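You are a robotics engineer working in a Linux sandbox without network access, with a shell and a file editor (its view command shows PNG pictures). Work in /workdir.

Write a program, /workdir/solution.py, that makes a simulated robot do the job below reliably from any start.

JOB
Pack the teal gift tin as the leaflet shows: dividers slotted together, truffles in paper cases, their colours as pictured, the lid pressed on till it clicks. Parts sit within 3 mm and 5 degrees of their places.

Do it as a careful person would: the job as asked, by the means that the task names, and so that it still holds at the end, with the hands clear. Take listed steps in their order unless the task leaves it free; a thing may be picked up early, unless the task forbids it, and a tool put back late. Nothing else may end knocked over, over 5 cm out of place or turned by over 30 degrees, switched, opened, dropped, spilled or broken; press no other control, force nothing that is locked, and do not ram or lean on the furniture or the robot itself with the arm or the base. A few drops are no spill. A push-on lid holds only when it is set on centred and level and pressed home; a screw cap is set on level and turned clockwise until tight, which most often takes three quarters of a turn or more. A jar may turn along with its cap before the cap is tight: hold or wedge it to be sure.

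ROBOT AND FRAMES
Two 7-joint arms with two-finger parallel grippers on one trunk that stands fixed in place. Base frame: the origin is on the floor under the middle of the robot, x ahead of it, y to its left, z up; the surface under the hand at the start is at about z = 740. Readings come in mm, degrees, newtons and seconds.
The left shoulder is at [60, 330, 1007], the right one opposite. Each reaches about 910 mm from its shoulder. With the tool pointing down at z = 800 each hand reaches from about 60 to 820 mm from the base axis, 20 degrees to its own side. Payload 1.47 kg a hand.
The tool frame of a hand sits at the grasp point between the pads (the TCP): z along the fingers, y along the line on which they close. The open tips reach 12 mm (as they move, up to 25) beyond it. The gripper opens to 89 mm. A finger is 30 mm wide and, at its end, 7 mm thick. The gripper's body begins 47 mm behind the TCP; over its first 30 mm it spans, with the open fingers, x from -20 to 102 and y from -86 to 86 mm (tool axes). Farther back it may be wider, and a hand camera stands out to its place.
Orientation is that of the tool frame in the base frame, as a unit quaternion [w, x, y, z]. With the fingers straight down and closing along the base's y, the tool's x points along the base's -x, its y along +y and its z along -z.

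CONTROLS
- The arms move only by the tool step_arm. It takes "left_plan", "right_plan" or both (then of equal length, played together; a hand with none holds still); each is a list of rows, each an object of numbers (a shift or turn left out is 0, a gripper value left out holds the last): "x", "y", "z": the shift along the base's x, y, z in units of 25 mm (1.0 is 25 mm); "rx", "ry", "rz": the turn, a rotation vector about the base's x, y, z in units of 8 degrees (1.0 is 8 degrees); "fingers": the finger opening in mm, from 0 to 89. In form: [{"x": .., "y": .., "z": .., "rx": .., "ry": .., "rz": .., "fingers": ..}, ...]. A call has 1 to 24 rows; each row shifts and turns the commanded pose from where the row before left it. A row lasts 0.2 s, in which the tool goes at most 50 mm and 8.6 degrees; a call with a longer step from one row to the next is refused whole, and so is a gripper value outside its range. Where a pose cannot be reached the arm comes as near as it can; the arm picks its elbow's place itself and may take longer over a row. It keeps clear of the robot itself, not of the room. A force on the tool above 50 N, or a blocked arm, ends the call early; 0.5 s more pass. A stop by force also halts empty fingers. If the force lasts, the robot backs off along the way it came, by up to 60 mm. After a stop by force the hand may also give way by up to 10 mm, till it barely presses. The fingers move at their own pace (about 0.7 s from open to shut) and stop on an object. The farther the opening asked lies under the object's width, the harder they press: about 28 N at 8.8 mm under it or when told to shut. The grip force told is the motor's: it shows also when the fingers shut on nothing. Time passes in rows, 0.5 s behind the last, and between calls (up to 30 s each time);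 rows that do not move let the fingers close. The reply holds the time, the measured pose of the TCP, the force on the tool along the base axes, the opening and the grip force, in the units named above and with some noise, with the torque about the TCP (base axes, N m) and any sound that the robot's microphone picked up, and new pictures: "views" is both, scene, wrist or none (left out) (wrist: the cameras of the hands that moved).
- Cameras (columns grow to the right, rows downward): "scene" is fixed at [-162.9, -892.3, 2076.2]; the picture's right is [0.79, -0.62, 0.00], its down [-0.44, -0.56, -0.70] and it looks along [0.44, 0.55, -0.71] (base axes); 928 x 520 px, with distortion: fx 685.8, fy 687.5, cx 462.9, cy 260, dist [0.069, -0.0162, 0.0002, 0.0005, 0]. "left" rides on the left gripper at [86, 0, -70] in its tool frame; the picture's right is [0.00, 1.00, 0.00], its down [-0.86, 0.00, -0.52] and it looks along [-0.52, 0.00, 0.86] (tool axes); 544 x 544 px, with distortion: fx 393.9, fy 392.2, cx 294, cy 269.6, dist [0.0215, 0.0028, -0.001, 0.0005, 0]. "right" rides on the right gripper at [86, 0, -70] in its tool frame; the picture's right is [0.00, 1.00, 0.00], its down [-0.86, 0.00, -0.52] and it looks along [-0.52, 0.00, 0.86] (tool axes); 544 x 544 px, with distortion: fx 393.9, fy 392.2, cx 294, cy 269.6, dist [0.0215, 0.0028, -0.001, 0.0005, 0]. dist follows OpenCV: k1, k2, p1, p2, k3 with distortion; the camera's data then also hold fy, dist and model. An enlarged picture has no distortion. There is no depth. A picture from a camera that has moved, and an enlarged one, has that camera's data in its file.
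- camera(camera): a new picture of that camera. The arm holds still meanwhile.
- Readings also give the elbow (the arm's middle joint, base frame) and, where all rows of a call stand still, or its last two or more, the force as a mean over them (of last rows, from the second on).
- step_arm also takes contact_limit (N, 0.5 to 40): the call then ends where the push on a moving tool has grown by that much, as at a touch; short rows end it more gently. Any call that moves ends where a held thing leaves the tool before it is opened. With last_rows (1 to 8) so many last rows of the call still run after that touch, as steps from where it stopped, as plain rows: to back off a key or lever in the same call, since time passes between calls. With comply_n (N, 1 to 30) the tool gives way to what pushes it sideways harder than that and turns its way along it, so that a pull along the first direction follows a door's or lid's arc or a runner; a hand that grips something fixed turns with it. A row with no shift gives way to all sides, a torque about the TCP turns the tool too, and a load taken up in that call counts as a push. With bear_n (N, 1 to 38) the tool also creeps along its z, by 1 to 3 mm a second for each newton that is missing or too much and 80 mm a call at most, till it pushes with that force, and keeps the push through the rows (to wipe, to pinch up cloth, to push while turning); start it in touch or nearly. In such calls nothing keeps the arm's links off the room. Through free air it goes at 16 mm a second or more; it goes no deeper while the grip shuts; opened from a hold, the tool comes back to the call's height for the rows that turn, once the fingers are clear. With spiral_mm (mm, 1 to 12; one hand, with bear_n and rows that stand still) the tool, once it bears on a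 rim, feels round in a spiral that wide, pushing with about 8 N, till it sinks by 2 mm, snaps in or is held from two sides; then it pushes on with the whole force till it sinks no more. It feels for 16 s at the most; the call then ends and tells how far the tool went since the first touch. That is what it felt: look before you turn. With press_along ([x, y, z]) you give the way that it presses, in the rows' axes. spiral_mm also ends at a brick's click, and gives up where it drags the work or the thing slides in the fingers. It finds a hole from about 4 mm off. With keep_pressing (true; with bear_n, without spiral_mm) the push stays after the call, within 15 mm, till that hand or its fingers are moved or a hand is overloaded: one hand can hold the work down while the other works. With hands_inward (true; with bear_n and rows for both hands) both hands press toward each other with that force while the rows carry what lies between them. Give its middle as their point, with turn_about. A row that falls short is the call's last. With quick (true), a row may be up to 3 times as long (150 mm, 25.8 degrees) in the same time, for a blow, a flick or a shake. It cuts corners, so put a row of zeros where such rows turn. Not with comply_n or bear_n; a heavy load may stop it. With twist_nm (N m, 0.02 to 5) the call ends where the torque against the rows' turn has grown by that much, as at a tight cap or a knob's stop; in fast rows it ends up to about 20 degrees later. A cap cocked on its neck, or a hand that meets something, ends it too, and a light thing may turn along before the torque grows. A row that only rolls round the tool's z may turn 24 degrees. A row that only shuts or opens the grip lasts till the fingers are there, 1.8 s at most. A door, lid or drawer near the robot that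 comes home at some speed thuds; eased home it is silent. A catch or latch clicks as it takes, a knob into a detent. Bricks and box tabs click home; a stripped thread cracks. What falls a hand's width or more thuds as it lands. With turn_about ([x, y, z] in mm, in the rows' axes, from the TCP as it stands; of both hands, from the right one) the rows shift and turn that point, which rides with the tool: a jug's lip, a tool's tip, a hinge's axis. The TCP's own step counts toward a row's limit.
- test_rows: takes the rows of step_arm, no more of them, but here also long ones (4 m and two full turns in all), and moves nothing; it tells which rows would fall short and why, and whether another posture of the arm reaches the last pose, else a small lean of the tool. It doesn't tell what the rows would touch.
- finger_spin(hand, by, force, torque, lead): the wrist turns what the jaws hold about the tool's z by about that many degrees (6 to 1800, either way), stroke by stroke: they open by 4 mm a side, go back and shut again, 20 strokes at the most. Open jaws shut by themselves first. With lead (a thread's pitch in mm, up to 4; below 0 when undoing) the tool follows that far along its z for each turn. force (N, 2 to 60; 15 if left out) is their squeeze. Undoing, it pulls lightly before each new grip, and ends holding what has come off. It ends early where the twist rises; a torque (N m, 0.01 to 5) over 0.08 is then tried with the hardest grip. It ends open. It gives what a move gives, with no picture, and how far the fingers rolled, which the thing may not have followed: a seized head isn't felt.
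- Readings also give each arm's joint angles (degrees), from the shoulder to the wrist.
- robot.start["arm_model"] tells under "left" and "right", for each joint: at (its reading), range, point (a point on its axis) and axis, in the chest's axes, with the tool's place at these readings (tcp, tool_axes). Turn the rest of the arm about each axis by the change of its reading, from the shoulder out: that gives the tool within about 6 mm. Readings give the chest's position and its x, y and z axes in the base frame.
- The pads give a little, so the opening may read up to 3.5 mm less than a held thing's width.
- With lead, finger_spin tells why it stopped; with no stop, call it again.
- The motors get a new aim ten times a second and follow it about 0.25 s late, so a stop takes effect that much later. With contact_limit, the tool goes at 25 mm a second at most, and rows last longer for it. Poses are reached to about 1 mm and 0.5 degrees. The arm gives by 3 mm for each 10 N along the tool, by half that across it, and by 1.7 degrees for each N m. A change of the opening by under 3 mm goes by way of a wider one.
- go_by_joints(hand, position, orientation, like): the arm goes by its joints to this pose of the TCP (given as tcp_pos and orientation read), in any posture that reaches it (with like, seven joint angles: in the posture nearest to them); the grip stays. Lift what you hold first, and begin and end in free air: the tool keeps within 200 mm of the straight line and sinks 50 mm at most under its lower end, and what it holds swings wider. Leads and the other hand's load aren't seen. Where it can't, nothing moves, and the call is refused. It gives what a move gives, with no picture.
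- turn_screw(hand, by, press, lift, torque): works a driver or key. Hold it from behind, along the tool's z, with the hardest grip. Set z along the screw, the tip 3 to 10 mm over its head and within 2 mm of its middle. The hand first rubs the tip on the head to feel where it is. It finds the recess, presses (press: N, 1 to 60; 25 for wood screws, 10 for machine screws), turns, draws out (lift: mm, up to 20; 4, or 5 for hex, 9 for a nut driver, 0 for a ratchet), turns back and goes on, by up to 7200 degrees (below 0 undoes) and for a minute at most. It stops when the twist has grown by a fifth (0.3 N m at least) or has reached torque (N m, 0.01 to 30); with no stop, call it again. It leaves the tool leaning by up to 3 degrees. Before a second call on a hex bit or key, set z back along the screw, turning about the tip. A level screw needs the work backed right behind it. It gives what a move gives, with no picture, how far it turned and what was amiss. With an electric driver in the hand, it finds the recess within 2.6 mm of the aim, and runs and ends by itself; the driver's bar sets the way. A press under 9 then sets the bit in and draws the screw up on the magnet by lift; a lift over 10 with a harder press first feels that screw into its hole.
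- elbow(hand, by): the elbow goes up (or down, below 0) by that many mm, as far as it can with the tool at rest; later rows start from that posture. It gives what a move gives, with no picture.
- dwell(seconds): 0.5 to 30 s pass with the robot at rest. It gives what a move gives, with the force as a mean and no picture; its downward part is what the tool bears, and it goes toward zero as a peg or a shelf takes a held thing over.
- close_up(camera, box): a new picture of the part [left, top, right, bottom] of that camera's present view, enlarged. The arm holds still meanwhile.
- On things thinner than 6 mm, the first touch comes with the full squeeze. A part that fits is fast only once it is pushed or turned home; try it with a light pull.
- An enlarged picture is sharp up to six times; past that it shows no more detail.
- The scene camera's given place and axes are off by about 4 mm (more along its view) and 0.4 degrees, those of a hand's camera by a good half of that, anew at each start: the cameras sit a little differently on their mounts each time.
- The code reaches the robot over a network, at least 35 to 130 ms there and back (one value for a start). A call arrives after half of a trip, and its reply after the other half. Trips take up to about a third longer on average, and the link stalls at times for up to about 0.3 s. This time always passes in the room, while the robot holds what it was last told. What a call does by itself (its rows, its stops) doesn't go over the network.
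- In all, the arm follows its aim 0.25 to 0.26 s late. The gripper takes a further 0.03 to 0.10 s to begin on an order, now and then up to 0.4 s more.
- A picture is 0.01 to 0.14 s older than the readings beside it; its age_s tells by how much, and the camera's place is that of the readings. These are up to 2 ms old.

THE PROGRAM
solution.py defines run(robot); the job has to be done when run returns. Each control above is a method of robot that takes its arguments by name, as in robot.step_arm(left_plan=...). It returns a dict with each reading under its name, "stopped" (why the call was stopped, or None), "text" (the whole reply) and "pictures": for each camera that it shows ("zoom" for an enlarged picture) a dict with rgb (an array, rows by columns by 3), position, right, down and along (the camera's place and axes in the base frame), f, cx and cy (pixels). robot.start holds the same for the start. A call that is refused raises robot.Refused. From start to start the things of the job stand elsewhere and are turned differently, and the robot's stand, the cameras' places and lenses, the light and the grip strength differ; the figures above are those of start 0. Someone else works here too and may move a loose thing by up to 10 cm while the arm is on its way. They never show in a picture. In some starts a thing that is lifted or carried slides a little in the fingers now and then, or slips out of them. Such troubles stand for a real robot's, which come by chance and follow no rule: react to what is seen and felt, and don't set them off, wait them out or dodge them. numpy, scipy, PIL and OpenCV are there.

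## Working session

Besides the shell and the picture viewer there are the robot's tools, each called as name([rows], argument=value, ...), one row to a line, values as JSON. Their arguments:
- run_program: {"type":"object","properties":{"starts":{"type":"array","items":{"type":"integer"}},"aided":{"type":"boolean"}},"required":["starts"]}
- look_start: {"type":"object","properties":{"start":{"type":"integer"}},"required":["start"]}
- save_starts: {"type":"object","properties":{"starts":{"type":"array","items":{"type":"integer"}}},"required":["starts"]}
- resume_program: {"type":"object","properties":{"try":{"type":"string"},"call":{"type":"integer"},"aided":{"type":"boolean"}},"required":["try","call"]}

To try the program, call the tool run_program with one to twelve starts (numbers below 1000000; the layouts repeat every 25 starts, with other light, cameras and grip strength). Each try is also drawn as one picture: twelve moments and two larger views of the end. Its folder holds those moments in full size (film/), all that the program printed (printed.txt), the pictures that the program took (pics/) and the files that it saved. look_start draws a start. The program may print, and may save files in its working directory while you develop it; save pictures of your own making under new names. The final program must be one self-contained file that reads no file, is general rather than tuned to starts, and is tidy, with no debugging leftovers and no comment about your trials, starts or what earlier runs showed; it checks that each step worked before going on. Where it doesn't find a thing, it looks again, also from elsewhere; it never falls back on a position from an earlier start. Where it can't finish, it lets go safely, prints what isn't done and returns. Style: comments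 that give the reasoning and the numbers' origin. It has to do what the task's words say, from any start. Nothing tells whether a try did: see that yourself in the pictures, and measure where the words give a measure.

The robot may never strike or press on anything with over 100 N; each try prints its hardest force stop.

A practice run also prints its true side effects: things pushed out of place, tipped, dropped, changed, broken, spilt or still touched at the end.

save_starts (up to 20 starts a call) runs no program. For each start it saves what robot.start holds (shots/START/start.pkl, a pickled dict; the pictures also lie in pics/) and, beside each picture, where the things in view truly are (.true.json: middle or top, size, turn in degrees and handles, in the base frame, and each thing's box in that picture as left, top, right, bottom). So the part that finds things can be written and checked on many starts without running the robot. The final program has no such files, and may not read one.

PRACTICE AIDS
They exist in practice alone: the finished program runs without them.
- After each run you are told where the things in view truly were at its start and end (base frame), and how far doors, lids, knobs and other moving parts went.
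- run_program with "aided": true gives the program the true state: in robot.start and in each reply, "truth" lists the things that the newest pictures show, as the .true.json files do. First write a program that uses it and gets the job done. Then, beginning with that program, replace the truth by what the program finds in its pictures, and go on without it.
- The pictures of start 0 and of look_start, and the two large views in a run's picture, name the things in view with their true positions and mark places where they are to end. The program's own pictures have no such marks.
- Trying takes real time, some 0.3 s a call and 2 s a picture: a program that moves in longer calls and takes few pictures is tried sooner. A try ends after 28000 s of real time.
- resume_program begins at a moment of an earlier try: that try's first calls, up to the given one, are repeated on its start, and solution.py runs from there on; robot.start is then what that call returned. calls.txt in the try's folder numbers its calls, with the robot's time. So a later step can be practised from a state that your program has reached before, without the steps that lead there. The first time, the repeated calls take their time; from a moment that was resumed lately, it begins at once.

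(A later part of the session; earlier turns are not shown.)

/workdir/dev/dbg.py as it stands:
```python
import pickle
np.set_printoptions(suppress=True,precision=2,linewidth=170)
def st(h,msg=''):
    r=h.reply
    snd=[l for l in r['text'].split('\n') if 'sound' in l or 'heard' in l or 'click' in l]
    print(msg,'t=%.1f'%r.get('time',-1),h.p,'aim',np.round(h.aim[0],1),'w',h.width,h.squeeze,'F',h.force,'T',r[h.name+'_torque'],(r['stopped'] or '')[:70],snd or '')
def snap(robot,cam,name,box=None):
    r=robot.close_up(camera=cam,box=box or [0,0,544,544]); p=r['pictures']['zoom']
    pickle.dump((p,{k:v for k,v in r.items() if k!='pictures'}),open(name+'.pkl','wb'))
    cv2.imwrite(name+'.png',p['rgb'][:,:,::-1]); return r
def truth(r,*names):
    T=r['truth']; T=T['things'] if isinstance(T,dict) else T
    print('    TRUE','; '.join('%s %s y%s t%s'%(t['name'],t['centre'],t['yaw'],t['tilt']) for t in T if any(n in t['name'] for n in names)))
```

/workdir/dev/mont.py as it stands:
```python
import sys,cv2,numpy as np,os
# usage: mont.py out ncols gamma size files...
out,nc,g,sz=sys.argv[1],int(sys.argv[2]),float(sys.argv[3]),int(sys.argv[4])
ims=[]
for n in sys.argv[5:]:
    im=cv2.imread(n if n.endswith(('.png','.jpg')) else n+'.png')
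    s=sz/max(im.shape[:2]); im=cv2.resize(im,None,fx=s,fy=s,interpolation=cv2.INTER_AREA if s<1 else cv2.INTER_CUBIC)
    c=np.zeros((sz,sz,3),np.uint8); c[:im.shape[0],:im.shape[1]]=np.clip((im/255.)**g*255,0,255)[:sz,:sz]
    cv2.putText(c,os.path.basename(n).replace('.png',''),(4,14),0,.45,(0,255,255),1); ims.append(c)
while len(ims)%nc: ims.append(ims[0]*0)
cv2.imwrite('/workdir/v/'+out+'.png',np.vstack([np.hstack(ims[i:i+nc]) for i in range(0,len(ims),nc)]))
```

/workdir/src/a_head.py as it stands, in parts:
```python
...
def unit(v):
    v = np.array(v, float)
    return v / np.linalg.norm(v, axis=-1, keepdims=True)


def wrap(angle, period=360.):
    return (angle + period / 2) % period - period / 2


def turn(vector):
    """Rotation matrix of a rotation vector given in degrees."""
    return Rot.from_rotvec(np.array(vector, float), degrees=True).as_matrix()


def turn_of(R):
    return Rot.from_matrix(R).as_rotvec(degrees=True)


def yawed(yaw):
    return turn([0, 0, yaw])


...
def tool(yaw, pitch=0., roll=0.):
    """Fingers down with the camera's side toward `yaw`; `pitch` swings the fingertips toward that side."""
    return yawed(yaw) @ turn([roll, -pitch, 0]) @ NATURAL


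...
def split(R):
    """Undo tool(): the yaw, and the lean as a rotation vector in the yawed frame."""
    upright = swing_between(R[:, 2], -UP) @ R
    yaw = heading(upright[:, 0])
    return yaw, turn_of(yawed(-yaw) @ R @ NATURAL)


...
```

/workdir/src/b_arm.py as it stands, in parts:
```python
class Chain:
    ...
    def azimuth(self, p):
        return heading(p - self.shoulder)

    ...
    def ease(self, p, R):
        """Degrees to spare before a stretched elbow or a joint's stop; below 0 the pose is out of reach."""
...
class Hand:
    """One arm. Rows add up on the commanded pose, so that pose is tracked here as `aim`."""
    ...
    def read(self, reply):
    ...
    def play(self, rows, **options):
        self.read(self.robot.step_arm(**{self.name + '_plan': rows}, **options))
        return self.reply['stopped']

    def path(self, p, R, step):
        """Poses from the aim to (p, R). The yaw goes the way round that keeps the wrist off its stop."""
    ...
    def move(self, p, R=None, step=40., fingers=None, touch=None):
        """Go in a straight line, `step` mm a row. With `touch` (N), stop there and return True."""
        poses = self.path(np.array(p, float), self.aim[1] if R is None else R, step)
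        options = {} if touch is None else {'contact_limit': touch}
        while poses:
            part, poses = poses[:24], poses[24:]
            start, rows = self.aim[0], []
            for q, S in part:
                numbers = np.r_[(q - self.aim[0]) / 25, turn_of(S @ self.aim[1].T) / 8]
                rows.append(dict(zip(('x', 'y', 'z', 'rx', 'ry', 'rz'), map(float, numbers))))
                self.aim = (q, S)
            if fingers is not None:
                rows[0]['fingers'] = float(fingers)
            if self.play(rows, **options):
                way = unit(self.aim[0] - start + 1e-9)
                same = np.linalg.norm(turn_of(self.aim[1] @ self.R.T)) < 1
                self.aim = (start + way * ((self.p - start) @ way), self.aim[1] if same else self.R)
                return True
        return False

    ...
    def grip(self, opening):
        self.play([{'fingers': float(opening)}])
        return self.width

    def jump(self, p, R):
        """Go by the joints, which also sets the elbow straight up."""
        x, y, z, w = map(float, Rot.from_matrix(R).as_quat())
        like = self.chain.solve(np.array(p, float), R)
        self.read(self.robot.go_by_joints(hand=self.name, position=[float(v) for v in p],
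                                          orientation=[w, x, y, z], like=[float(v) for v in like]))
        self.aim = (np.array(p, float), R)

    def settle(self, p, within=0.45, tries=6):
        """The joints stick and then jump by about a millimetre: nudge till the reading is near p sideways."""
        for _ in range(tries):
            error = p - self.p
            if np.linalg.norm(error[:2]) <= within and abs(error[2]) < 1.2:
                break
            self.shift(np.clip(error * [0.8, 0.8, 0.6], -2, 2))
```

```bash
cd /workdir
python3 - <<'E'
s=open('src/b_arm.py').read()
s=s.replace("""                return True
        return False

    def shift""","""                return True
        return False

    def shift""").replace("""        self.read(self.robot.step_arm(**{self.name + '_plan': rows}, **options))
""","""        self.read(self.robot.step_arm(**{self.name + '_plan': rows}, **options))
""").replace("""        poses = self.path(np.array(p, float)""","""        if np.linalg.norm(self.p - self.aim[0]) > 2.6 or np.linalg.norm(turn_of(self.R @ self.aim[1].T)) > 1.2:
            self.aim = (self.p, self.R)     # a hand that was held back goes on from where it is
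        poses = self.path(np.array(p, float)""")
open('src/b_arm.py','w').write(s)
E
cat > dev/e7.py <<'E'
import time
CAM=np.array([86.,0,-70]); AL=unit([-0.518,0,0.855])
def vpose(target,dist,yaw,slant):
    R=tool(yaw,31.2-slant); return np.array(target)-R@(CAM+AL*dist),R
def box(z): 
    r=272/z; u=min(294,544-r); return [int(u-r),int(max(0,270-r)),int(u+r),int(max(0,270-r)+2*r)]
def run(robot):
    L,Rh=Hand(robot,'left'),Hand(robot,'right')
    things={}
    def sn(h,name,z=1):
        r=snap(robot,h.name,name,box(z)); 
        T=r['truth']; T=T['things'] if isinstance(T,dict) else T
        for t in T: things[(t['name'],tuple(t['centre']))]=t
        return r
    def get(n): return [t for k,t in things.items() if n in k[0]]
    def look(h,target,dist,yaw,slant,name,z):
        p,R=vpose(target,dist,yaw,slant)
        if h.chain.ease(p,R)<0: print('cannot',name); return
        h.move(p,R,step=49); sn(h,name,z)
    park={'left':[330,420,980],'right':[330,-420,980]}
    Rh.jump(*vpose([620,-220,754],430,0,0)); 
    L.jump(*vpose([620,370,754],430,0,0)); sn(L,'s0'); sn(Rh,'s2')
    P=get('dark')[0]['centre']; look(Rh,[P[0]-30,P[1]-58,774],260,0,0,'tray',1.5)
    Rh.move(park['right'],tool(0),step=49)
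    look(L,[620,80,754],430,0,0,'s1',1)
    tin=get('gift tin')[0]; T=np.array(tin['centre'])+[0,0,10]
    ld=np.array(get('long div')[0]['centre']); lid=ld+[-46,-215,0]
    def cal(h):
        az=h.chain.azimuth(T)
        for i,(yaw,slant) in enumerate([(-130,40),(-65,20),(0,0),(65,31),(130,35)]):
            look(h,T,250,az+yaw,slant,'tin_%s%d'%(h.name,i),1.25)
    cal(L)
    look(L,ld+[-36,0,0],260,0,0,'holder0',1.5); look(L,ld+[-36,0,0],240,90,25,'holder1',1.5); look(L,ld+[-36,0,0],260,25,10,'holder2',1.5)
    cs=sorted(get('case'),key=lambda t:-t['tilt']-abs(t['centre'][2]-763))
    for i,t in enumerate(cs[:3]):
        c=np.array(t['centre']); az=L.chain.azimuth(c)
        look(L,c,230,az,0,'case%da'%i,4)
        if t['tilt']: look(L,c,230,az+60,15,'case%db'%i,4)
    L.move(park['left'],tool(0),step=49)
    cal(Rh)
    look(Rh,lid,260,Rh.chain.azimuth(lid),0,'lid',1.3)
    pickle.dump(things,open('things.pkl','wb'))
    if tin['tilt']:
        # pinch the far wall and slide the tin onto the board
        yaw=tin['yaw']; opts=[(yaw+a,d) for a,d in ((0,80),(180,80),(90,54),(270,54))]
        a,d=max(opts,key=lambda o:np.cos(np.radians(o[0])))
        G=np.array([T[0],T[1],799-14+24.5])+yawed(a)@[d,0,0]; R=tool(wrap(a+90,180))
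        Rh.move(G+[0,0,60],R,fingers=20); Rh.move(G,step=10,touch=3); Rh.grip(0); st(Rh,'pinch')
        Rh.shift([0,0,3]); st(Rh,'lift'); Rh.shift([60,-20,0],step=10); st(Rh,'slid'); Rh.shift([0,0,-6],step=2,touch=3); st(Rh,'down'); Rh.grip(14); Rh.shift([0,0,70])
        things={}; look(Rh,T+[60,-20,0],250,Rh.chain.azimuth(T),0,'tin_moved',1.25); tin=get('gift tin')[0]; print(tin); T=np.array(tin['centre'])
        K=np.array([lid[0],lid[1],788.]); y0=Rh.chain.azimuth(K)
        for pitch in range(0,40,3):
            R=tool(y0,pitch)
            if Rh.chain.ease(K+[0,0,60]-R[:,2]*24.9,R)>5: break
        print('pitch',pitch)
        Rh.move(K+[0,0,50]-R[:,2]*24.9,R,fingers=40)
        Rh.move(K+[0,0,-10]-R[:,2]*24.9,step=15); Rh.settle(K+[0,0,-10]-R[:,2]*24.9); Rh.grip(0); st(Rh,'knob')
        Rh.shift([0,0,65]); st(Rh,'lift'); truth(sn(Rh,'l1'),'lid')
        R=yawed(wrap(tin['yaw']+90,180))@R
        G=np.array([T[0],T[1],788-10+45+4])-R[:,2]*24.9
        Rh.move(G+[0,0,14],R); Rh.move(G); Rh.settle(G); st(Rh,'over'); truth(sn(Rh,'l2'),'lid','tin')
        for f in (3,8,15,25):
            Rh.shift([0,0,-20],step=2,touch=f); st(Rh,'press'); print([l for l in Rh.reply['text'].split('\n') if not l.startswith(('left','right','chest','time'))]); truth(sn(Rh,'l3_%d'%f),'lid','tin')
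        Rh.shift([0,0,5]); st(Rh,'pull'); truth(sn(Rh,'l4'),'lid','tin'); Rh.shift([0,0,-5])
        Rh.grip(40); Rh.shift([0,0,80]); truth(sn(Rh,'l5'),'lid','tin')
    elif ld[0]>780:
        Rh.move(park['right'],tool(0),step=49)
        for pitch in range(0,40,1):
            R=turn([0,-pitch,0])@tool(90); G=ld+[0,0,13-9]-R[:,2]*24.2
            if L.chain.ease(G+[0,0,30],R)>0: break
        print('pitch',pitch)
        L.move(G+[0,0,70]-[20,0,0],R,fingers=14); L.move(G+[0,0,20]); L.move(G,step=5,touch=3); L.settle(G); st(L,'at')
        L.grip(0); st(L,'grip'); truth(sn(L,'d0'),'long','holder')
        for i in range(4):
            L.shift([0,0,4]); st(L,'lift'); truth(sn(L,'d%d'%(i+1)),'long','holder')
        L.shift([-10,0,30]); L.move([600,150,880],tool(90)); st(L,'level'); truth(sn(L,'d5'),'long','holder')
E
cat src/a_head.py src/b_arm.py dev/dbg.py dev/e7.py > solution.py
```

```text
(no output)
```

run_program(starts=[1,5,8,7], aided=true)

```text
start 1: the program ran to its end; ended at 88 s after 61 calls; force stops 0; side effects: tin long is still touched; picture: runs/010_start1/film.png
truly, at the start (base frame, mm): gift tin middle [590.0, -65.0, 776.0], turned 20.0 degrees; long divider middle [836.0, 161.0, 771.0], turned -89.0 degrees; short divider middle [764.0, 160.0, 771.0], turned -89.0 degrees; short divider middle [800.0, 160.0, 771.0], turned -89.0 degrees; paper case middle [613.0, 236.0, 763.0], turned -110.0 degrees; dark truffle middle [761.0, -233.0, 774.0], turned -89.0 degrees; paper case middle [629.0, 78.0, 763.0], turned 4.0 degrees; coconut truffle middle [701.0, -233.0, 774.0], turned -39.0 degrees; paper case middle [727.0, 306.0, 763.0], turned 166.0 degrees; pistachio truffle middle [762.0, -349.0, 774.0], turned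 11.0 degrees; paper case middle [612.0, 314.0, 763.0], turned 62.0 degrees; pistachio truffle middle [702.0, -291.0, 774.0], turned 61.0 degrees; paper case middle [546.0, 157.0, 763.0], turned 139.0 degrees; coconut truffle middle [702.0, -349.0, 774.0], turned 111.0 degrees; paper case middle [534.0, 68.0, 763.0], turned -43.0 degrees; dark truffle middle [762.0, -291.0, 774.0], turned 161.0 degrees
truly, at the end (base frame, mm): gift tin middle [590.0, -65.0, 776.0], turned 20.0 degrees; long divider middle [599.0, 151.0, 855.0], turned -90.0 degrees; short divider middle [770.0, 160.0, 771.0], turned -90.0 degrees; short divider middle [805.0, 160.0, 771.0], turned -90.0 degrees; paper case middle [613.0, 236.0, 763.0], turned -110.0 degrees; dark truffle middle [761.0, -233.0, 774.0], turned -89.0 degrees; paper case middle [629.0, 78.0, 763.0], turned 4.0 degrees; coconut truffle middle [701.0, -233.0, 774.0], turned -39.0 degrees; paper case middle [727.0, 306.0, 763.0], turned 166.0 degrees; pistachio truffle middle [762.0, -349.0, 774.0], turned 11.0 degrees; paper case middle [612.0, 314.0, 763.0], turned 62.0 degrees; pistachio truffle middle [702.0, -291.0, 774.0], turned 61.0 degrees; paper case middle [546.0, 157.0, 763.0], turned 139.0 degrees; coconut truffle middle [702.0, -349.0, 774.0], turned 111.0 degrees; paper case middle [534.0, 68.0, 763.0], turned -43.0 degrees; dark truffle middle [762.0, -291.0, 774.0], turned 161.0 degrees
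cannot holder1
pitch 17
at t=80.3 [829.  160.9 797.7] aim [829.7 162.8 798.4] w 13.5 0.0 F [-0.1  0.7  0.4] T [-0.01, -0.03, 0.02]  
grip t=81.3 [828.5 161.1 798.1] aim [829.7 162.8 798.4] w 2.0 24.0 F [-0.4  0.4  0.5] T [0.06, 0.13, -0.01]  
    TRUE long divider [836.0, 161.0, 772.0] y-90.0 t14
lift t=82.1 [829.4 160.4 801.6] aim [829.7 162.8 802.4] w 2.0 24.0 F [0.  0.8 0.3] T [0.07, 0.06, -0.02]  
    TRUE long divider [837.0, 160.0, 775.0] y-90.0 t16
lift t=83.0 [829.2 160.3 805.8] aim [829.7 162.8 806.4] w 1.6 24.0 F [ 1.3 -0.2  0.6] T [-0.03, 0.01, -0.02]  
    TRUE long divider [837.0, 160.0, 780.0] y-90.0 t17
lift t=83.9 [829.3 160.5 809.9] aim [829.7 162.8 810.4] w 1.6 24.1 F [-0.3  0.   0.7] T [0.0, 0.0, -0.01]  
    TRUE long divider [837.0, 160.0, 784.0] y-90.0 t17
lift t=84.7 [828.9 160.5 814.3] aim [829.7 162.8 814.4] w 1.6 24.5 F [ 0.  -0.1 -0.4] T [-0.01, -0.01, 0.0]  
    TRUE long divider [837.0, 160.0, 788.0] y-90.0 t17
level t=87.5 [598.7 151.  882.2] aim [600. 150. 880.] w 1.6 24.1 F [-0.6 -0.6  0.1] T [0.03, 0.03, 0.02]  
    TRUE long divider [599.0, 151.0, 855.0] y-90.0 t1

start 5: the program ran to its end; ended at 117 s after 82 calls; force stops 0; side effects: none; picture: runs/010_start5/film.png
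truly, at the start (base frame, mm): gift tin middle [485.0, 139.0, 775.0], turned -1.0 degrees; long divider middle [795.0, 325.0, 771.0], turned -90.0 degrees; short divider middle [723.0, 325.0, 771.0], turned -90.0 degrees; short divider middle [759.0, 325.0, 771.0], turned -90.0 degrees; paper case middle [493.0, 354.0, 763.0], turned 77.0 degrees; dark truffle middle [714.0, -67.0, 774.0], turned -90.0 degrees; paper case middle [648.0, 164.0, 763.0], turned 150.0 degrees; coconut truffle middle [654.0, -67.0, 774.0], turned -40.0 degrees; paper case middle [664.0, 487.0, 763.0], turned -164.0 degrees; pistachio truffle middle [714.0, -183.0, 774.0], turned 10.0 degrees; paper case middle [873.0, 364.0, 749.0], turned -98.0 degrees; pistachio truffle middle [654.0, -125.0, 774.0], turned 60.0 degrees; paper case middle [611.0, 235.0, 763.0], turned 9.0 degrees; coconut truffle middle [654.0, -183.0, 774.0], turned 110.0 degrees; paper case middle [516.0, 266.0, 763.0], turned 47.0 degrees; dark truffle middle [714.0, -125.0, 774.0], turned 160.0 degrees
truly, at the end (base frame, mm): gift tin middle [547.0, 116.0, 776.0], turned -1.0 degrees; long divider middle [795.0, 325.0, 771.0], turned -90.0 degrees; short divider middle [723.0, 325.0, 771.0], turned -90.0 degrees; short divider middle [759.0, 325.0, 771.0], turned -90.0 degrees; paper case middle [493.0, 354.0, 763.0], turned 77.0 degrees; dark truffle middle [714.0, -67.0, 774.0], turned -90.0 degrees; paper case middle [650.0, 164.0, 763.0], turned 151.0 degrees; coconut truffle middle [654.0, -67.0, 774.0], turned -40.0 degrees; paper case middle [664.0, 487.0, 763.0], turned -164.0 degrees; pistachio truffle middle [714.0, -183.0, 774.0], turned 10.0 degrees; paper case middle [873.0, 364.0, 749.0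], turned -98.0 degrees; pistachio truffle middle [654.0, -125.0, 774.0], turned 60.0 degrees; paper case middle [611.0, 235.0, 763.0], turned 9.0 degrees; coconut truffle middle [654.0, -183.0, 774.0], turned 110.0 degrees; paper case middle [516.0, 266.0, 763.0], turned 47.0 degrees; dark truffle middle [714.0, -125.0, 774.0], turned 160.0 degrees
] w 2.9 25.6 F [-0.1 -0.8  1. ] T [0.03, -0.01, -0.01] stopped in row 3 (right hand): the force on the tool changed by as muc 
{'name': 'gift tin', 'centre': [546.0, 117.0, 776.0], 'size': [162.0, 110.0, 45.0], 'yaw': -1.0, 'tilt': 0, 'foot_top_z': [754.0, 799.0]}
pitch 24
knob t=97.5 [740.5 104.1 799.7] aim [740.6 104.7 802.1] w 22.0 27.6 F [-0.5  0.8 -0.4] T [0.01, 0.01, 0.03]  
lift t=98.5 [739.6 104.2 865. ] aim [740.6 104.7 867.1] w 22.0 28.2 F [ 0.1  0.6 -1.9] T [-0.01, -0.03, 0.01]  
    TRUE 
over t=103.6 [551.4 108.  849.1] aim [552.3 109.  851.2] w 22.0 27.9 F [ 0.4 -0.5 -0.6] T [-0.02, -0.01, -0.04]  
    TRUE gift tin [546.0, 117.0, 776.0] y-1.0 t0
press t=106.2 [551.9 108.9 834.4] aim [552.3 109.  834.4] w 22.0 27.6 F [ 0.7  0.2 -0.1] T [-0.01, 0.07, 0.01] stopped in row 10 (right hand): the force on the tool changed by as mu 
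["stopped in row 10 (right hand): the force on the tool changed by as much as was asked; the commanded pose now lies on the row's line, as far along as the tool got"]
    TRUE gift tin [547.0, 117.0, 776.0] y-1.0 t0
press t=107.7 [552.  109.  834.3] aim [552.3 109.  834.3] w 22.0 27.6 F [-0.2 -0.4  0.6] T [0.01, 0.1, 0.0] stopped in row 4 (right hand): the force on the tool changed by as muc 
["stopped in row 4 (right hand): the force on the tool changed by as much as was asked; the commanded pose now lies on the row's line, as far along as the tool got"]
    TRUE gift tin [547.0, 117.0, 776.0] y-1.0 t0
press t=109.8 [552.1 108.9 833. ] aim [552.3 109.  833. ] w 22.0 28.2 F [ 0.   0.  -0.9] T [-0.02, 0.0, -0.01] stopped in row 7 (right hand): the force on the tool changed by as muc ['heard: snap']
['heard: snap', "stopped in row 7 (right hand): the force on the tool changed by as much as was asked; the commanded pose now lies on the row's line, as far along as the tool got"]
    TRUE gift tin [547.0, 117.0, 777.0] y-1.0 t0
press t=112.3 [552.2 108.5 832.6] aim [552.3 109.  832.6] w 22.0 27.4 F [-0.6 -1.   0.7] T [-0.02, -0.04, 0.0] stopped in row 9 (right hand): the force on the tool changed by as muc 
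["stopped in row 9 (right hand): the force on the tool changed by as much as was asked; the commanded pose now lies on the row's line, as far along as the tool got"]
    TRUE gift tin [547.0, 117.0, 777.0] y-1.0 t0
pull t=113.9 [551.8 107.8 837.9] aim [552.3 109.  837.6] w 22.0 27.6 F [ 0.7 -1.1 -1.9] T [-0.02, 0.01, -0.01]  
    TRUE gift tin [547.0, 116.0, 782.0] y-1.0 t1
    TRUE gift tin [547.0, 116.0, 776.0] y-1.0 t0

start 8: the program ran to its end; ended at 84 s after 60 calls; force stops 0; side effects: tin long is still touched; picture: runs/010_start8/film.png
truly, at the start (base frame, mm): gift tin middle [589.0, 10.0, 776.0], turned -90.0 degrees; long divider middle [795.0, 225.0, 771.0], turned -90.0 degrees; short divider middle [723.0, 225.0, 771.0], turned -90.0 degrees; short divider middle [759.0, 225.0, 771.0], turned -90.0 degrees; paper case middle [527.0, 261.0, 763.0], turned -64.0 degrees; dark truffle middle [714.0, -167.0, 774.0], turned -90.0 degrees; paper case middle [862.0, 308.0, 756.0], turned 42.0 degrees; coconut truffle middle [654.0, -167.0, 774.0], turned -40.0 degrees; paper case middle [493.0, 136.0, 763.0], turned 92.0 degrees; pistachio truffle middle [714.0, -283.0, 774.0], turned 10.0 degrees; paper case middle [602.0, 376.0, 763.0], turned 77.0 degrees; pistachio truffle middle [654.0, -225.0, 774.0], turned 60.0 degrees; paper case middle [606.0, 241.0, 763.0], turned 103.0 degrees; coconut truffle middle [654.0, -283.0, 774.0], turned 110.0 degrees; paper case middle [497.0, 342.0, 763.0], turned -84.0 degrees; dark truffle middle [714.0, -225.0, 774.0], turned 160.0 degrees
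truly, at the end (base frame, mm): gift tin middle [589.0, 10.0, 776.0], turned -90.0 degrees; long divider middle [602.0, 150.0, 854.0], turned -90.0 degrees; short divider middle [725.0, 225.0, 771.0], turned -90.0 degrees; short divider middle [761.0, 225.0, 771.0], turned -90.0 degrees; paper case middle [527.0, 261.0, 763.0], turned -64.0 degrees; dark truffle middle [714.0, -167.0, 774.0], turned -90.0 degrees; paper case middle [862.0, 308.0, 756.0], turned 42.0 degrees; coconut truffle middle [654.0, -167.0, 774.0], turned -40.0 degrees; paper case middle [493.0, 136.0, 763.0], turned 92.0 degrees; pistachio truffle middle [714.0, -283.0, 774.0], turned 10.0 degrees; paper case middle [602.0, 376.0, 763.0], turned 77.0 degrees; pistachio truffle middle [654.0, -225.0, 774.0], turned 60.0 degrees; paper case middle [606.0, 241.0, 763.0], turned 103.0 degrees; coconut truffle middle [654.0, -283.0, 774.0], turned 110.0 degrees; paper case middle [497.0, 342.0, 763.0], turned -84.0 degrees; dark truffle middle [714.0, -225.0, 774.0], turned 160.0 degrees
cannot holder1
cannot case0b
pitch 6
at t=76.2 [792.6 225.3 799.8] aim [793.  223.6 799. ] w 13.5 0.2 F [0.5 0.4 0.6] T [-0.02, -0.03, -0.01]  
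grip t=77.4 [792.6 225.1 799.7] aim [793.  223.6 799. ] w 1.8 24.0 F [-0.1  0.1  0. ] T [-0.03, -0.01, 0.03]  
    TRUE long divider [795.0, 225.0, 771.0] y-90.0 t5
lift t=78.3 [792.5 225.1 803.5] aim [793.  223.6 803. ] w 1.8 24.4 F [ 0.1  0.5 -0.1] T [-0.02, -0.01, -0.02]  
    TRUE long divider [795.0, 225.0, 775.0] y-90.0 t6
lift t=79.2 [792.3 225.1 807.4] aim [793.  223.6 807. ] w 1.8 24.6 F [ 0.4  0.5 -0.2] T [-0.03, 0.03, -0.01]  
    TRUE long divider [795.0, 225.0, 779.0] y-90.0 t6
lift t=80.2 [792.4 225.3 811.6] aim [793.  223.6 811. ] w 1.8 24.2 F [0.7 0.5 0.2] T [0.01, 0.0, 0.01]  
    TRUE long divider [795.0, 225.0, 783.0] y-90.0 t6
lift t=81.1 [792.5 225.1 815.5] aim [793.  223.6 815. ] w 1.8 24.2 F [ 0.6  0.2 -0.6] T [0.0, 0.05, 0.0]  
    TRUE long divider [795.0, 225.0, 787.0] y-90.0 t6
level t=83.7 [601.9 149.6 883.6] aim [600. 150. 880.] w 1.8 23.8 F [ 0.  -0.6 -0.3] T [-0.01, 0.01, -0.01]  
    TRUE long divider [602.0, 150.0, 854.0] y-90.0 t1

start 7: the program ran to its end; ended at 74 s after 42 calls; force stops 0; side effects: none; picture: runs/010_start7/film.png
truly, at the start (base frame, mm): gift tin middle [531.0, 186.0, 776.0], turned -2.0 degrees; long divider middle [745.0, 375.0, 771.0], turned -90.0 degrees; short divider middle [673.0, 375.0, 771.0], turned -90.0 degrees; short divider middle [709.0, 375.0, 771.0], turned -90.0 degrees; paper case middle [482.0, 453.0, 763.0], turned 63.0 degrees; dark truffle middle [664.0, -17.0, 774.0], turned -90.0 degrees; paper case middle [419.0, 351.0, 757.0], turned -82.0 degrees; coconut truffle middle [604.0, -17.0, 774.0], turned -40.0 degrees; paper case middle [567.0, 458.0, 763.0], turned -166.0 degrees; pistachio truffle middle [664.0, -133.0, 774.0], turned 10.0 degrees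; paper case middle [505.0, 531.0, 763.0], turned 172.0 degrees; pistachio truffle middle [604.0, -75.0, 774.0], turned 60.0 degrees; paper case middle [807.0, 415.0, 756.0], turned -75.0 degrees; coconut truffle middle [604.0, -133.0, 774.0], turned 110.0 degrees; paper case middle [641.0, 487.0, 763.0], turned 112.0 degrees; dark truffle middle [664.0, -75.0, 774.0], turned 160.0 degrees
truly, at the end (base frame, mm): gift tin middle [531.0, 186.0, 776.0], turned -2.0 degrees; long divider middle [745.0, 375.0, 771.0], turned -90.0 degrees; short divider middle [673.0, 375.0, 771.0], turned -90.0 degrees; short divider middle [709.0, 375.0, 771.0], turned -90.0 degrees; paper case middle [482.0, 453.0, 763.0], turned 63.0 degrees; dark truffle middle [664.0, -17.0, 774.0], turned -90.0 degrees; paper case middle [419.0, 351.0, 757.0], turned -82.0 degrees; coconut truffle middle [604.0, -17.0, 774.0], turned -40.0 degrees; paper case middle [567.0, 458.0, 763.0], turned -166.0 degrees; pistachio truffle middle [664.0, -133.0, 774.0], turned 10.0 degrees; paper case middle [505.0, 531.0, 763.0], turned 172.0 degrees; paper case middle [807.0, 415.0, 756.0], turned -75.0 degrees; paper case middle [641.0, 487.0, 763.0], turned 112.0 degrees; dark truffle middle [664.0, -75.0, 774.0], turned 160.0 degrees; clear lid middle [690.0, 199.0, 771.0], turned 92.0 degrees; beech pastry board middle [614.0, 160.0, 747.0], turned -90.0 degrees
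cannot case0a
cannot case1b
cannot tin_right3
```

```bash
cd /workdir; for d in $(ls -d runs/*|tail -4); do echo $d; stat -c %y $d/printed.txt $d/s0.png; cut -c1-190 $d/printed.txt; done
```

```text
runs/010_start1
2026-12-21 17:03:55.058202474 +0000
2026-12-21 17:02:05.305550329 +0000
cannot holder1
pitch 17
at t=80.3 [829.  160.9 797.7] aim [829.7 162.8 798.4] w 13.5 0.0 F [-0.1  0.7  0.4] T [-0.01, -0.03, 0.02]  
grip t=81.3 [828.5 161.1 798.1] aim [829.7 162.8 798.4] w 2.0 24.0 F [-0.4  0.4  0.5] T [0.06, 0.13, -0.01]  
    TRUE long divider [836.0, 161.0, 772.0] y-90.0 t14
lift t=82.1 [829.4 160.4 801.6] aim [829.7 162.8 802.4] w 2.0 24.0 F [0.  0.8 0.3] T [0.07, 0.06, -0.02]  
    TRUE long divider [837.0, 160.0, 775.0] y-90.0 t16
lift t=83.0 [829.2 160.3 805.8] aim [829.7 162.8 806.4] w 1.6 24.0 F [ 1.3 -0.2  0.6] T [-0.03, 0.01, -0.02]  
    TRUE long divider [837.0, 160.0, 780.0] y-90.0 t17
lift t=83.9 [829.3 160.5 809.9] aim [829.7 162.8 810.4] w 1.6 24.1 F [-0.3  0.   0.7] T [0.0, 0.0, -0.01]  
    TRUE long divider [837.0, 160.0, 784.0] y-90.0 t17
lift t=84.7 [828.9 160.5 814.3] aim [829.7 162.8 814.4] w 1.6 24.5 F [ 0.  -0.1 -0.4] T [-0.01, -0.01, 0.0]  
    TRUE long divider [837.0, 160.0, 788.0] y-90.0 t17
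level t=87.5 [598.7 151.  882.2] aim [600. 150. 880.] w 1.6 24.1 F [-0.6 -0.6  0.1] T [0.03, 0.03, 0.02]  
    TRUE long divider [599.0, 151.0, 855.0] y-90.0 t1
runs/010_start5
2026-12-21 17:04:39.518204006 +0000
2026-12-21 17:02:05.338198692 +0000
pinch t=78.4 [566.  138.9 808.8] aim [565.  137.6 809.5] w 2.9 25.2 F [ 0.1 -0.1  0.3] T [-0.01, -0.12, -0.01]  
lift t=79.9 [565.6 139.1 812.2] aim [565.  137.6 812.5] w 2.9 25.1 F [-0.2  0.1 -1.6] T [0.01, -0.07, -0.02]  
slid t=82.0 [625.6 118.3 811.8] aim [625.  117.6 812.5] w 2.9 25.8 F [-0.1  0.1 -1.9] T [-0.02, -0.09, -0.01]  
down t=83.5 [626.  117.8 808.5] aim [625.  117.6 808.5] w 2.9 25.6 F [-0.1 -0.8  1. ] T [0.03, -0.01, -0.01] stopped in row 3 (right hand): the force on the tool changed by as muc 
{'name': 'gift tin', 'centre': [546.0, 117.0, 776.0], 'size': [162.0, 110.0, 45.0], 'yaw': -1.0, 'tilt': 0, 'foot_top_z': [754.0, 799.0]}
pitch 24
knob t=97.5 [740.5 104.1 799.7] aim [740.6 104.7 802.1] w 22.0 27.6 F [-0.5  0.8 -0.4] T [0.01, 0.01, 0.03]  
lift t=98.5 [739.6 104.2 865. ] aim [740.6 104.7 867.1] w 22.0 28.2 F [ 0.1  0.6 -1.9] T [-0.01, -0.03, 0.01]  
    TRUE 
over t=103.6 [551.4 108.  849.1] aim [552.3 109.  851.2] w 22.0 27.9 F [ 0.4 -0.5 -0.6] T [-0.02, -0.01, -0.04]  
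    TRUE gift tin [546.0, 117.0, 776.0] y-1.0 t0
press t=106.2 [551.9 108.9 834.4] aim [552.3 109.  834.4] w 22.0 27.6 F [ 0.7  0.2 -0.1] T [-0.01, 0.07, 0.01] stopped in row 10 (right hand): the force on the tool changed by as mu 
["stopped in row 10 (right hand): the force on the tool changed by as much as was asked; the commanded pose now lies on the row's line, as far along as the tool got"]
    TRUE gift tin [547.0, 117.0, 776.0] y-1.0 t0
press t=107.7 [552.  109.  834.3] aim [552.3 109.  834.3] w 22.0 27.6 F [-0.2 -0.4  0.6] T [0.01, 0.1, 0.0] stopped in row 4 (right hand): the force on the tool changed by as muc 
["stopped in row 4 (right hand): the force on the tool changed by as much as was asked; the commanded pose now lies on the row's line, as far along as the tool got"]
    TRUE gift tin [547.0, 117.0, 776.0] y-1.0 t0
press t=109.8 [552.1 108.9 833. ] aim [552.3 109.  833. ] w 22.0 28.2 F [ 0.   0.  -0.9] T [-0.02, 0.0, -0.01] stopped in row 7 (right hand): the force on the tool changed by as muc ['heard:
['heard: snap', "stopped in row 7 (right hand): the force on the tool changed by as much as was asked; the commanded pose now lies on the row's line, as far along as the tool got"]
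    TRUE gift tin [547.0, 117.0, 777.0] y-1.0 t0
press t=112.3 [552.2 108.5 832.6] aim [552.3 109.  832.6] w 22.0 27.4 F [-0.6 -1.   0.7] T [-0.02, -0.04, 0.0] stopped in row 9 (right hand): the force on the tool changed by as muc 
["stopped in row 9 (right hand): the force on the tool changed by as much as was asked; the commanded pose now lies on the row's line, as far along as the tool got"]
    TRUE gift tin [547.0, 117.0, 777.0] y-1.0 t0
pull t=113.9 [551.8 107.8 837.9] aim [552.3 109.  837.6] w 22.0 27.6 F [ 0.7 -1.1 -1.9] T [-0.02, 0.01, -0.01]  
    TRUE gift tin [547.0, 116.0, 782.0] y-1.0 t1
    TRUE gift tin [547.0, 116.0, 776.0] y-1.0 t0
runs/010_start7
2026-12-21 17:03:15.918201125 +0000
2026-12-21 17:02:06.438198730 +0000
cannot case0a
cannot case1b
cannot tin_right3
runs/010_start8
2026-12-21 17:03:49.054202267 +0000
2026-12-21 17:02:05.046198682 +0000
cannot holder1
cannot case0b
pitch 6
at t=76.2 [792.6 225.3 799.8] aim [793.  223.6 799. ] w 13.5 0.2 F [0.5 0.4 0.6] T [-0.02, -0.03, -0.01]  
grip t=77.4 [792.6 225.1 799.7] aim [793.  223.6 799. ] w 1.8 24.0 F [-0.1  0.1  0. ] T [-0.03, -0.01, 0.03]  
    TRUE long divider [795.0, 225.0, 771.0] y-90.0 t5
lift t=78.3 [792.5 225.1 803.5] aim [793.  223.6 803. ] w 1.8 24.4 F [ 0.1  0.5 -0.1] T [-0.02, -0.01, -0.02]  
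    TRUE long divider [795.0, 225.0, 775.0] y-90.0 t6
lift t=79.2 [792.3 225.1 807.4] aim [793.  223.6 807. ] w 1.8 24.6 F [ 0.4  0.5 -0.2] T [-0.03, 0.03, -0.01]  
    TRUE long divider [795.0, 225.0, 779.0] y-90.0 t6
lift t=80.2 [792.4 225.3 811.6] aim [793.  223.6 811. ] w 1.8 24.2 F [0.7 0.5 0.2] T [0.01, 0.0, 0.01]  
    TRUE long divider [795.0, 225.0, 783.0] y-90.0 t6
lift t=81.1 [792.5 225.1 815.5] aim [793.  223.6 815. ] w 1.8 24.2 F [ 0.6  0.2 -0.6] T [0.0, 0.05, 0.0]  
    TRUE long divider [795.0, 225.0, 787.0] y-90.0 t6
level t=83.7 [601.9 149.6 883.6] aim [600. 150. 880.] w 1.8 23.8 F [ 0.  -0.6 -0.3] T [-0.01, 0.01, -0.01]  
    TRUE long divider [602.0, 150.0, 854.0] y-90.0 t1
```

```bash
cd /workdir
cd runs; python3 ../dev/mont.py a 4 0.9 440 010_start7/s0 010_start7/s1 010_start7/s2 010_start1/s0 010_start8/s0 010_start7/tin_left0 010_start7/tin_left2 010_start5/tin_right4 010_start7/holder0 010_start8/holder0 010_start7/lid 010_start8/tray; python3 ../dev/mont.py b 6 0.9 280 010_start{1,5,7,8}/case*.png
```

```text
(no output)
```

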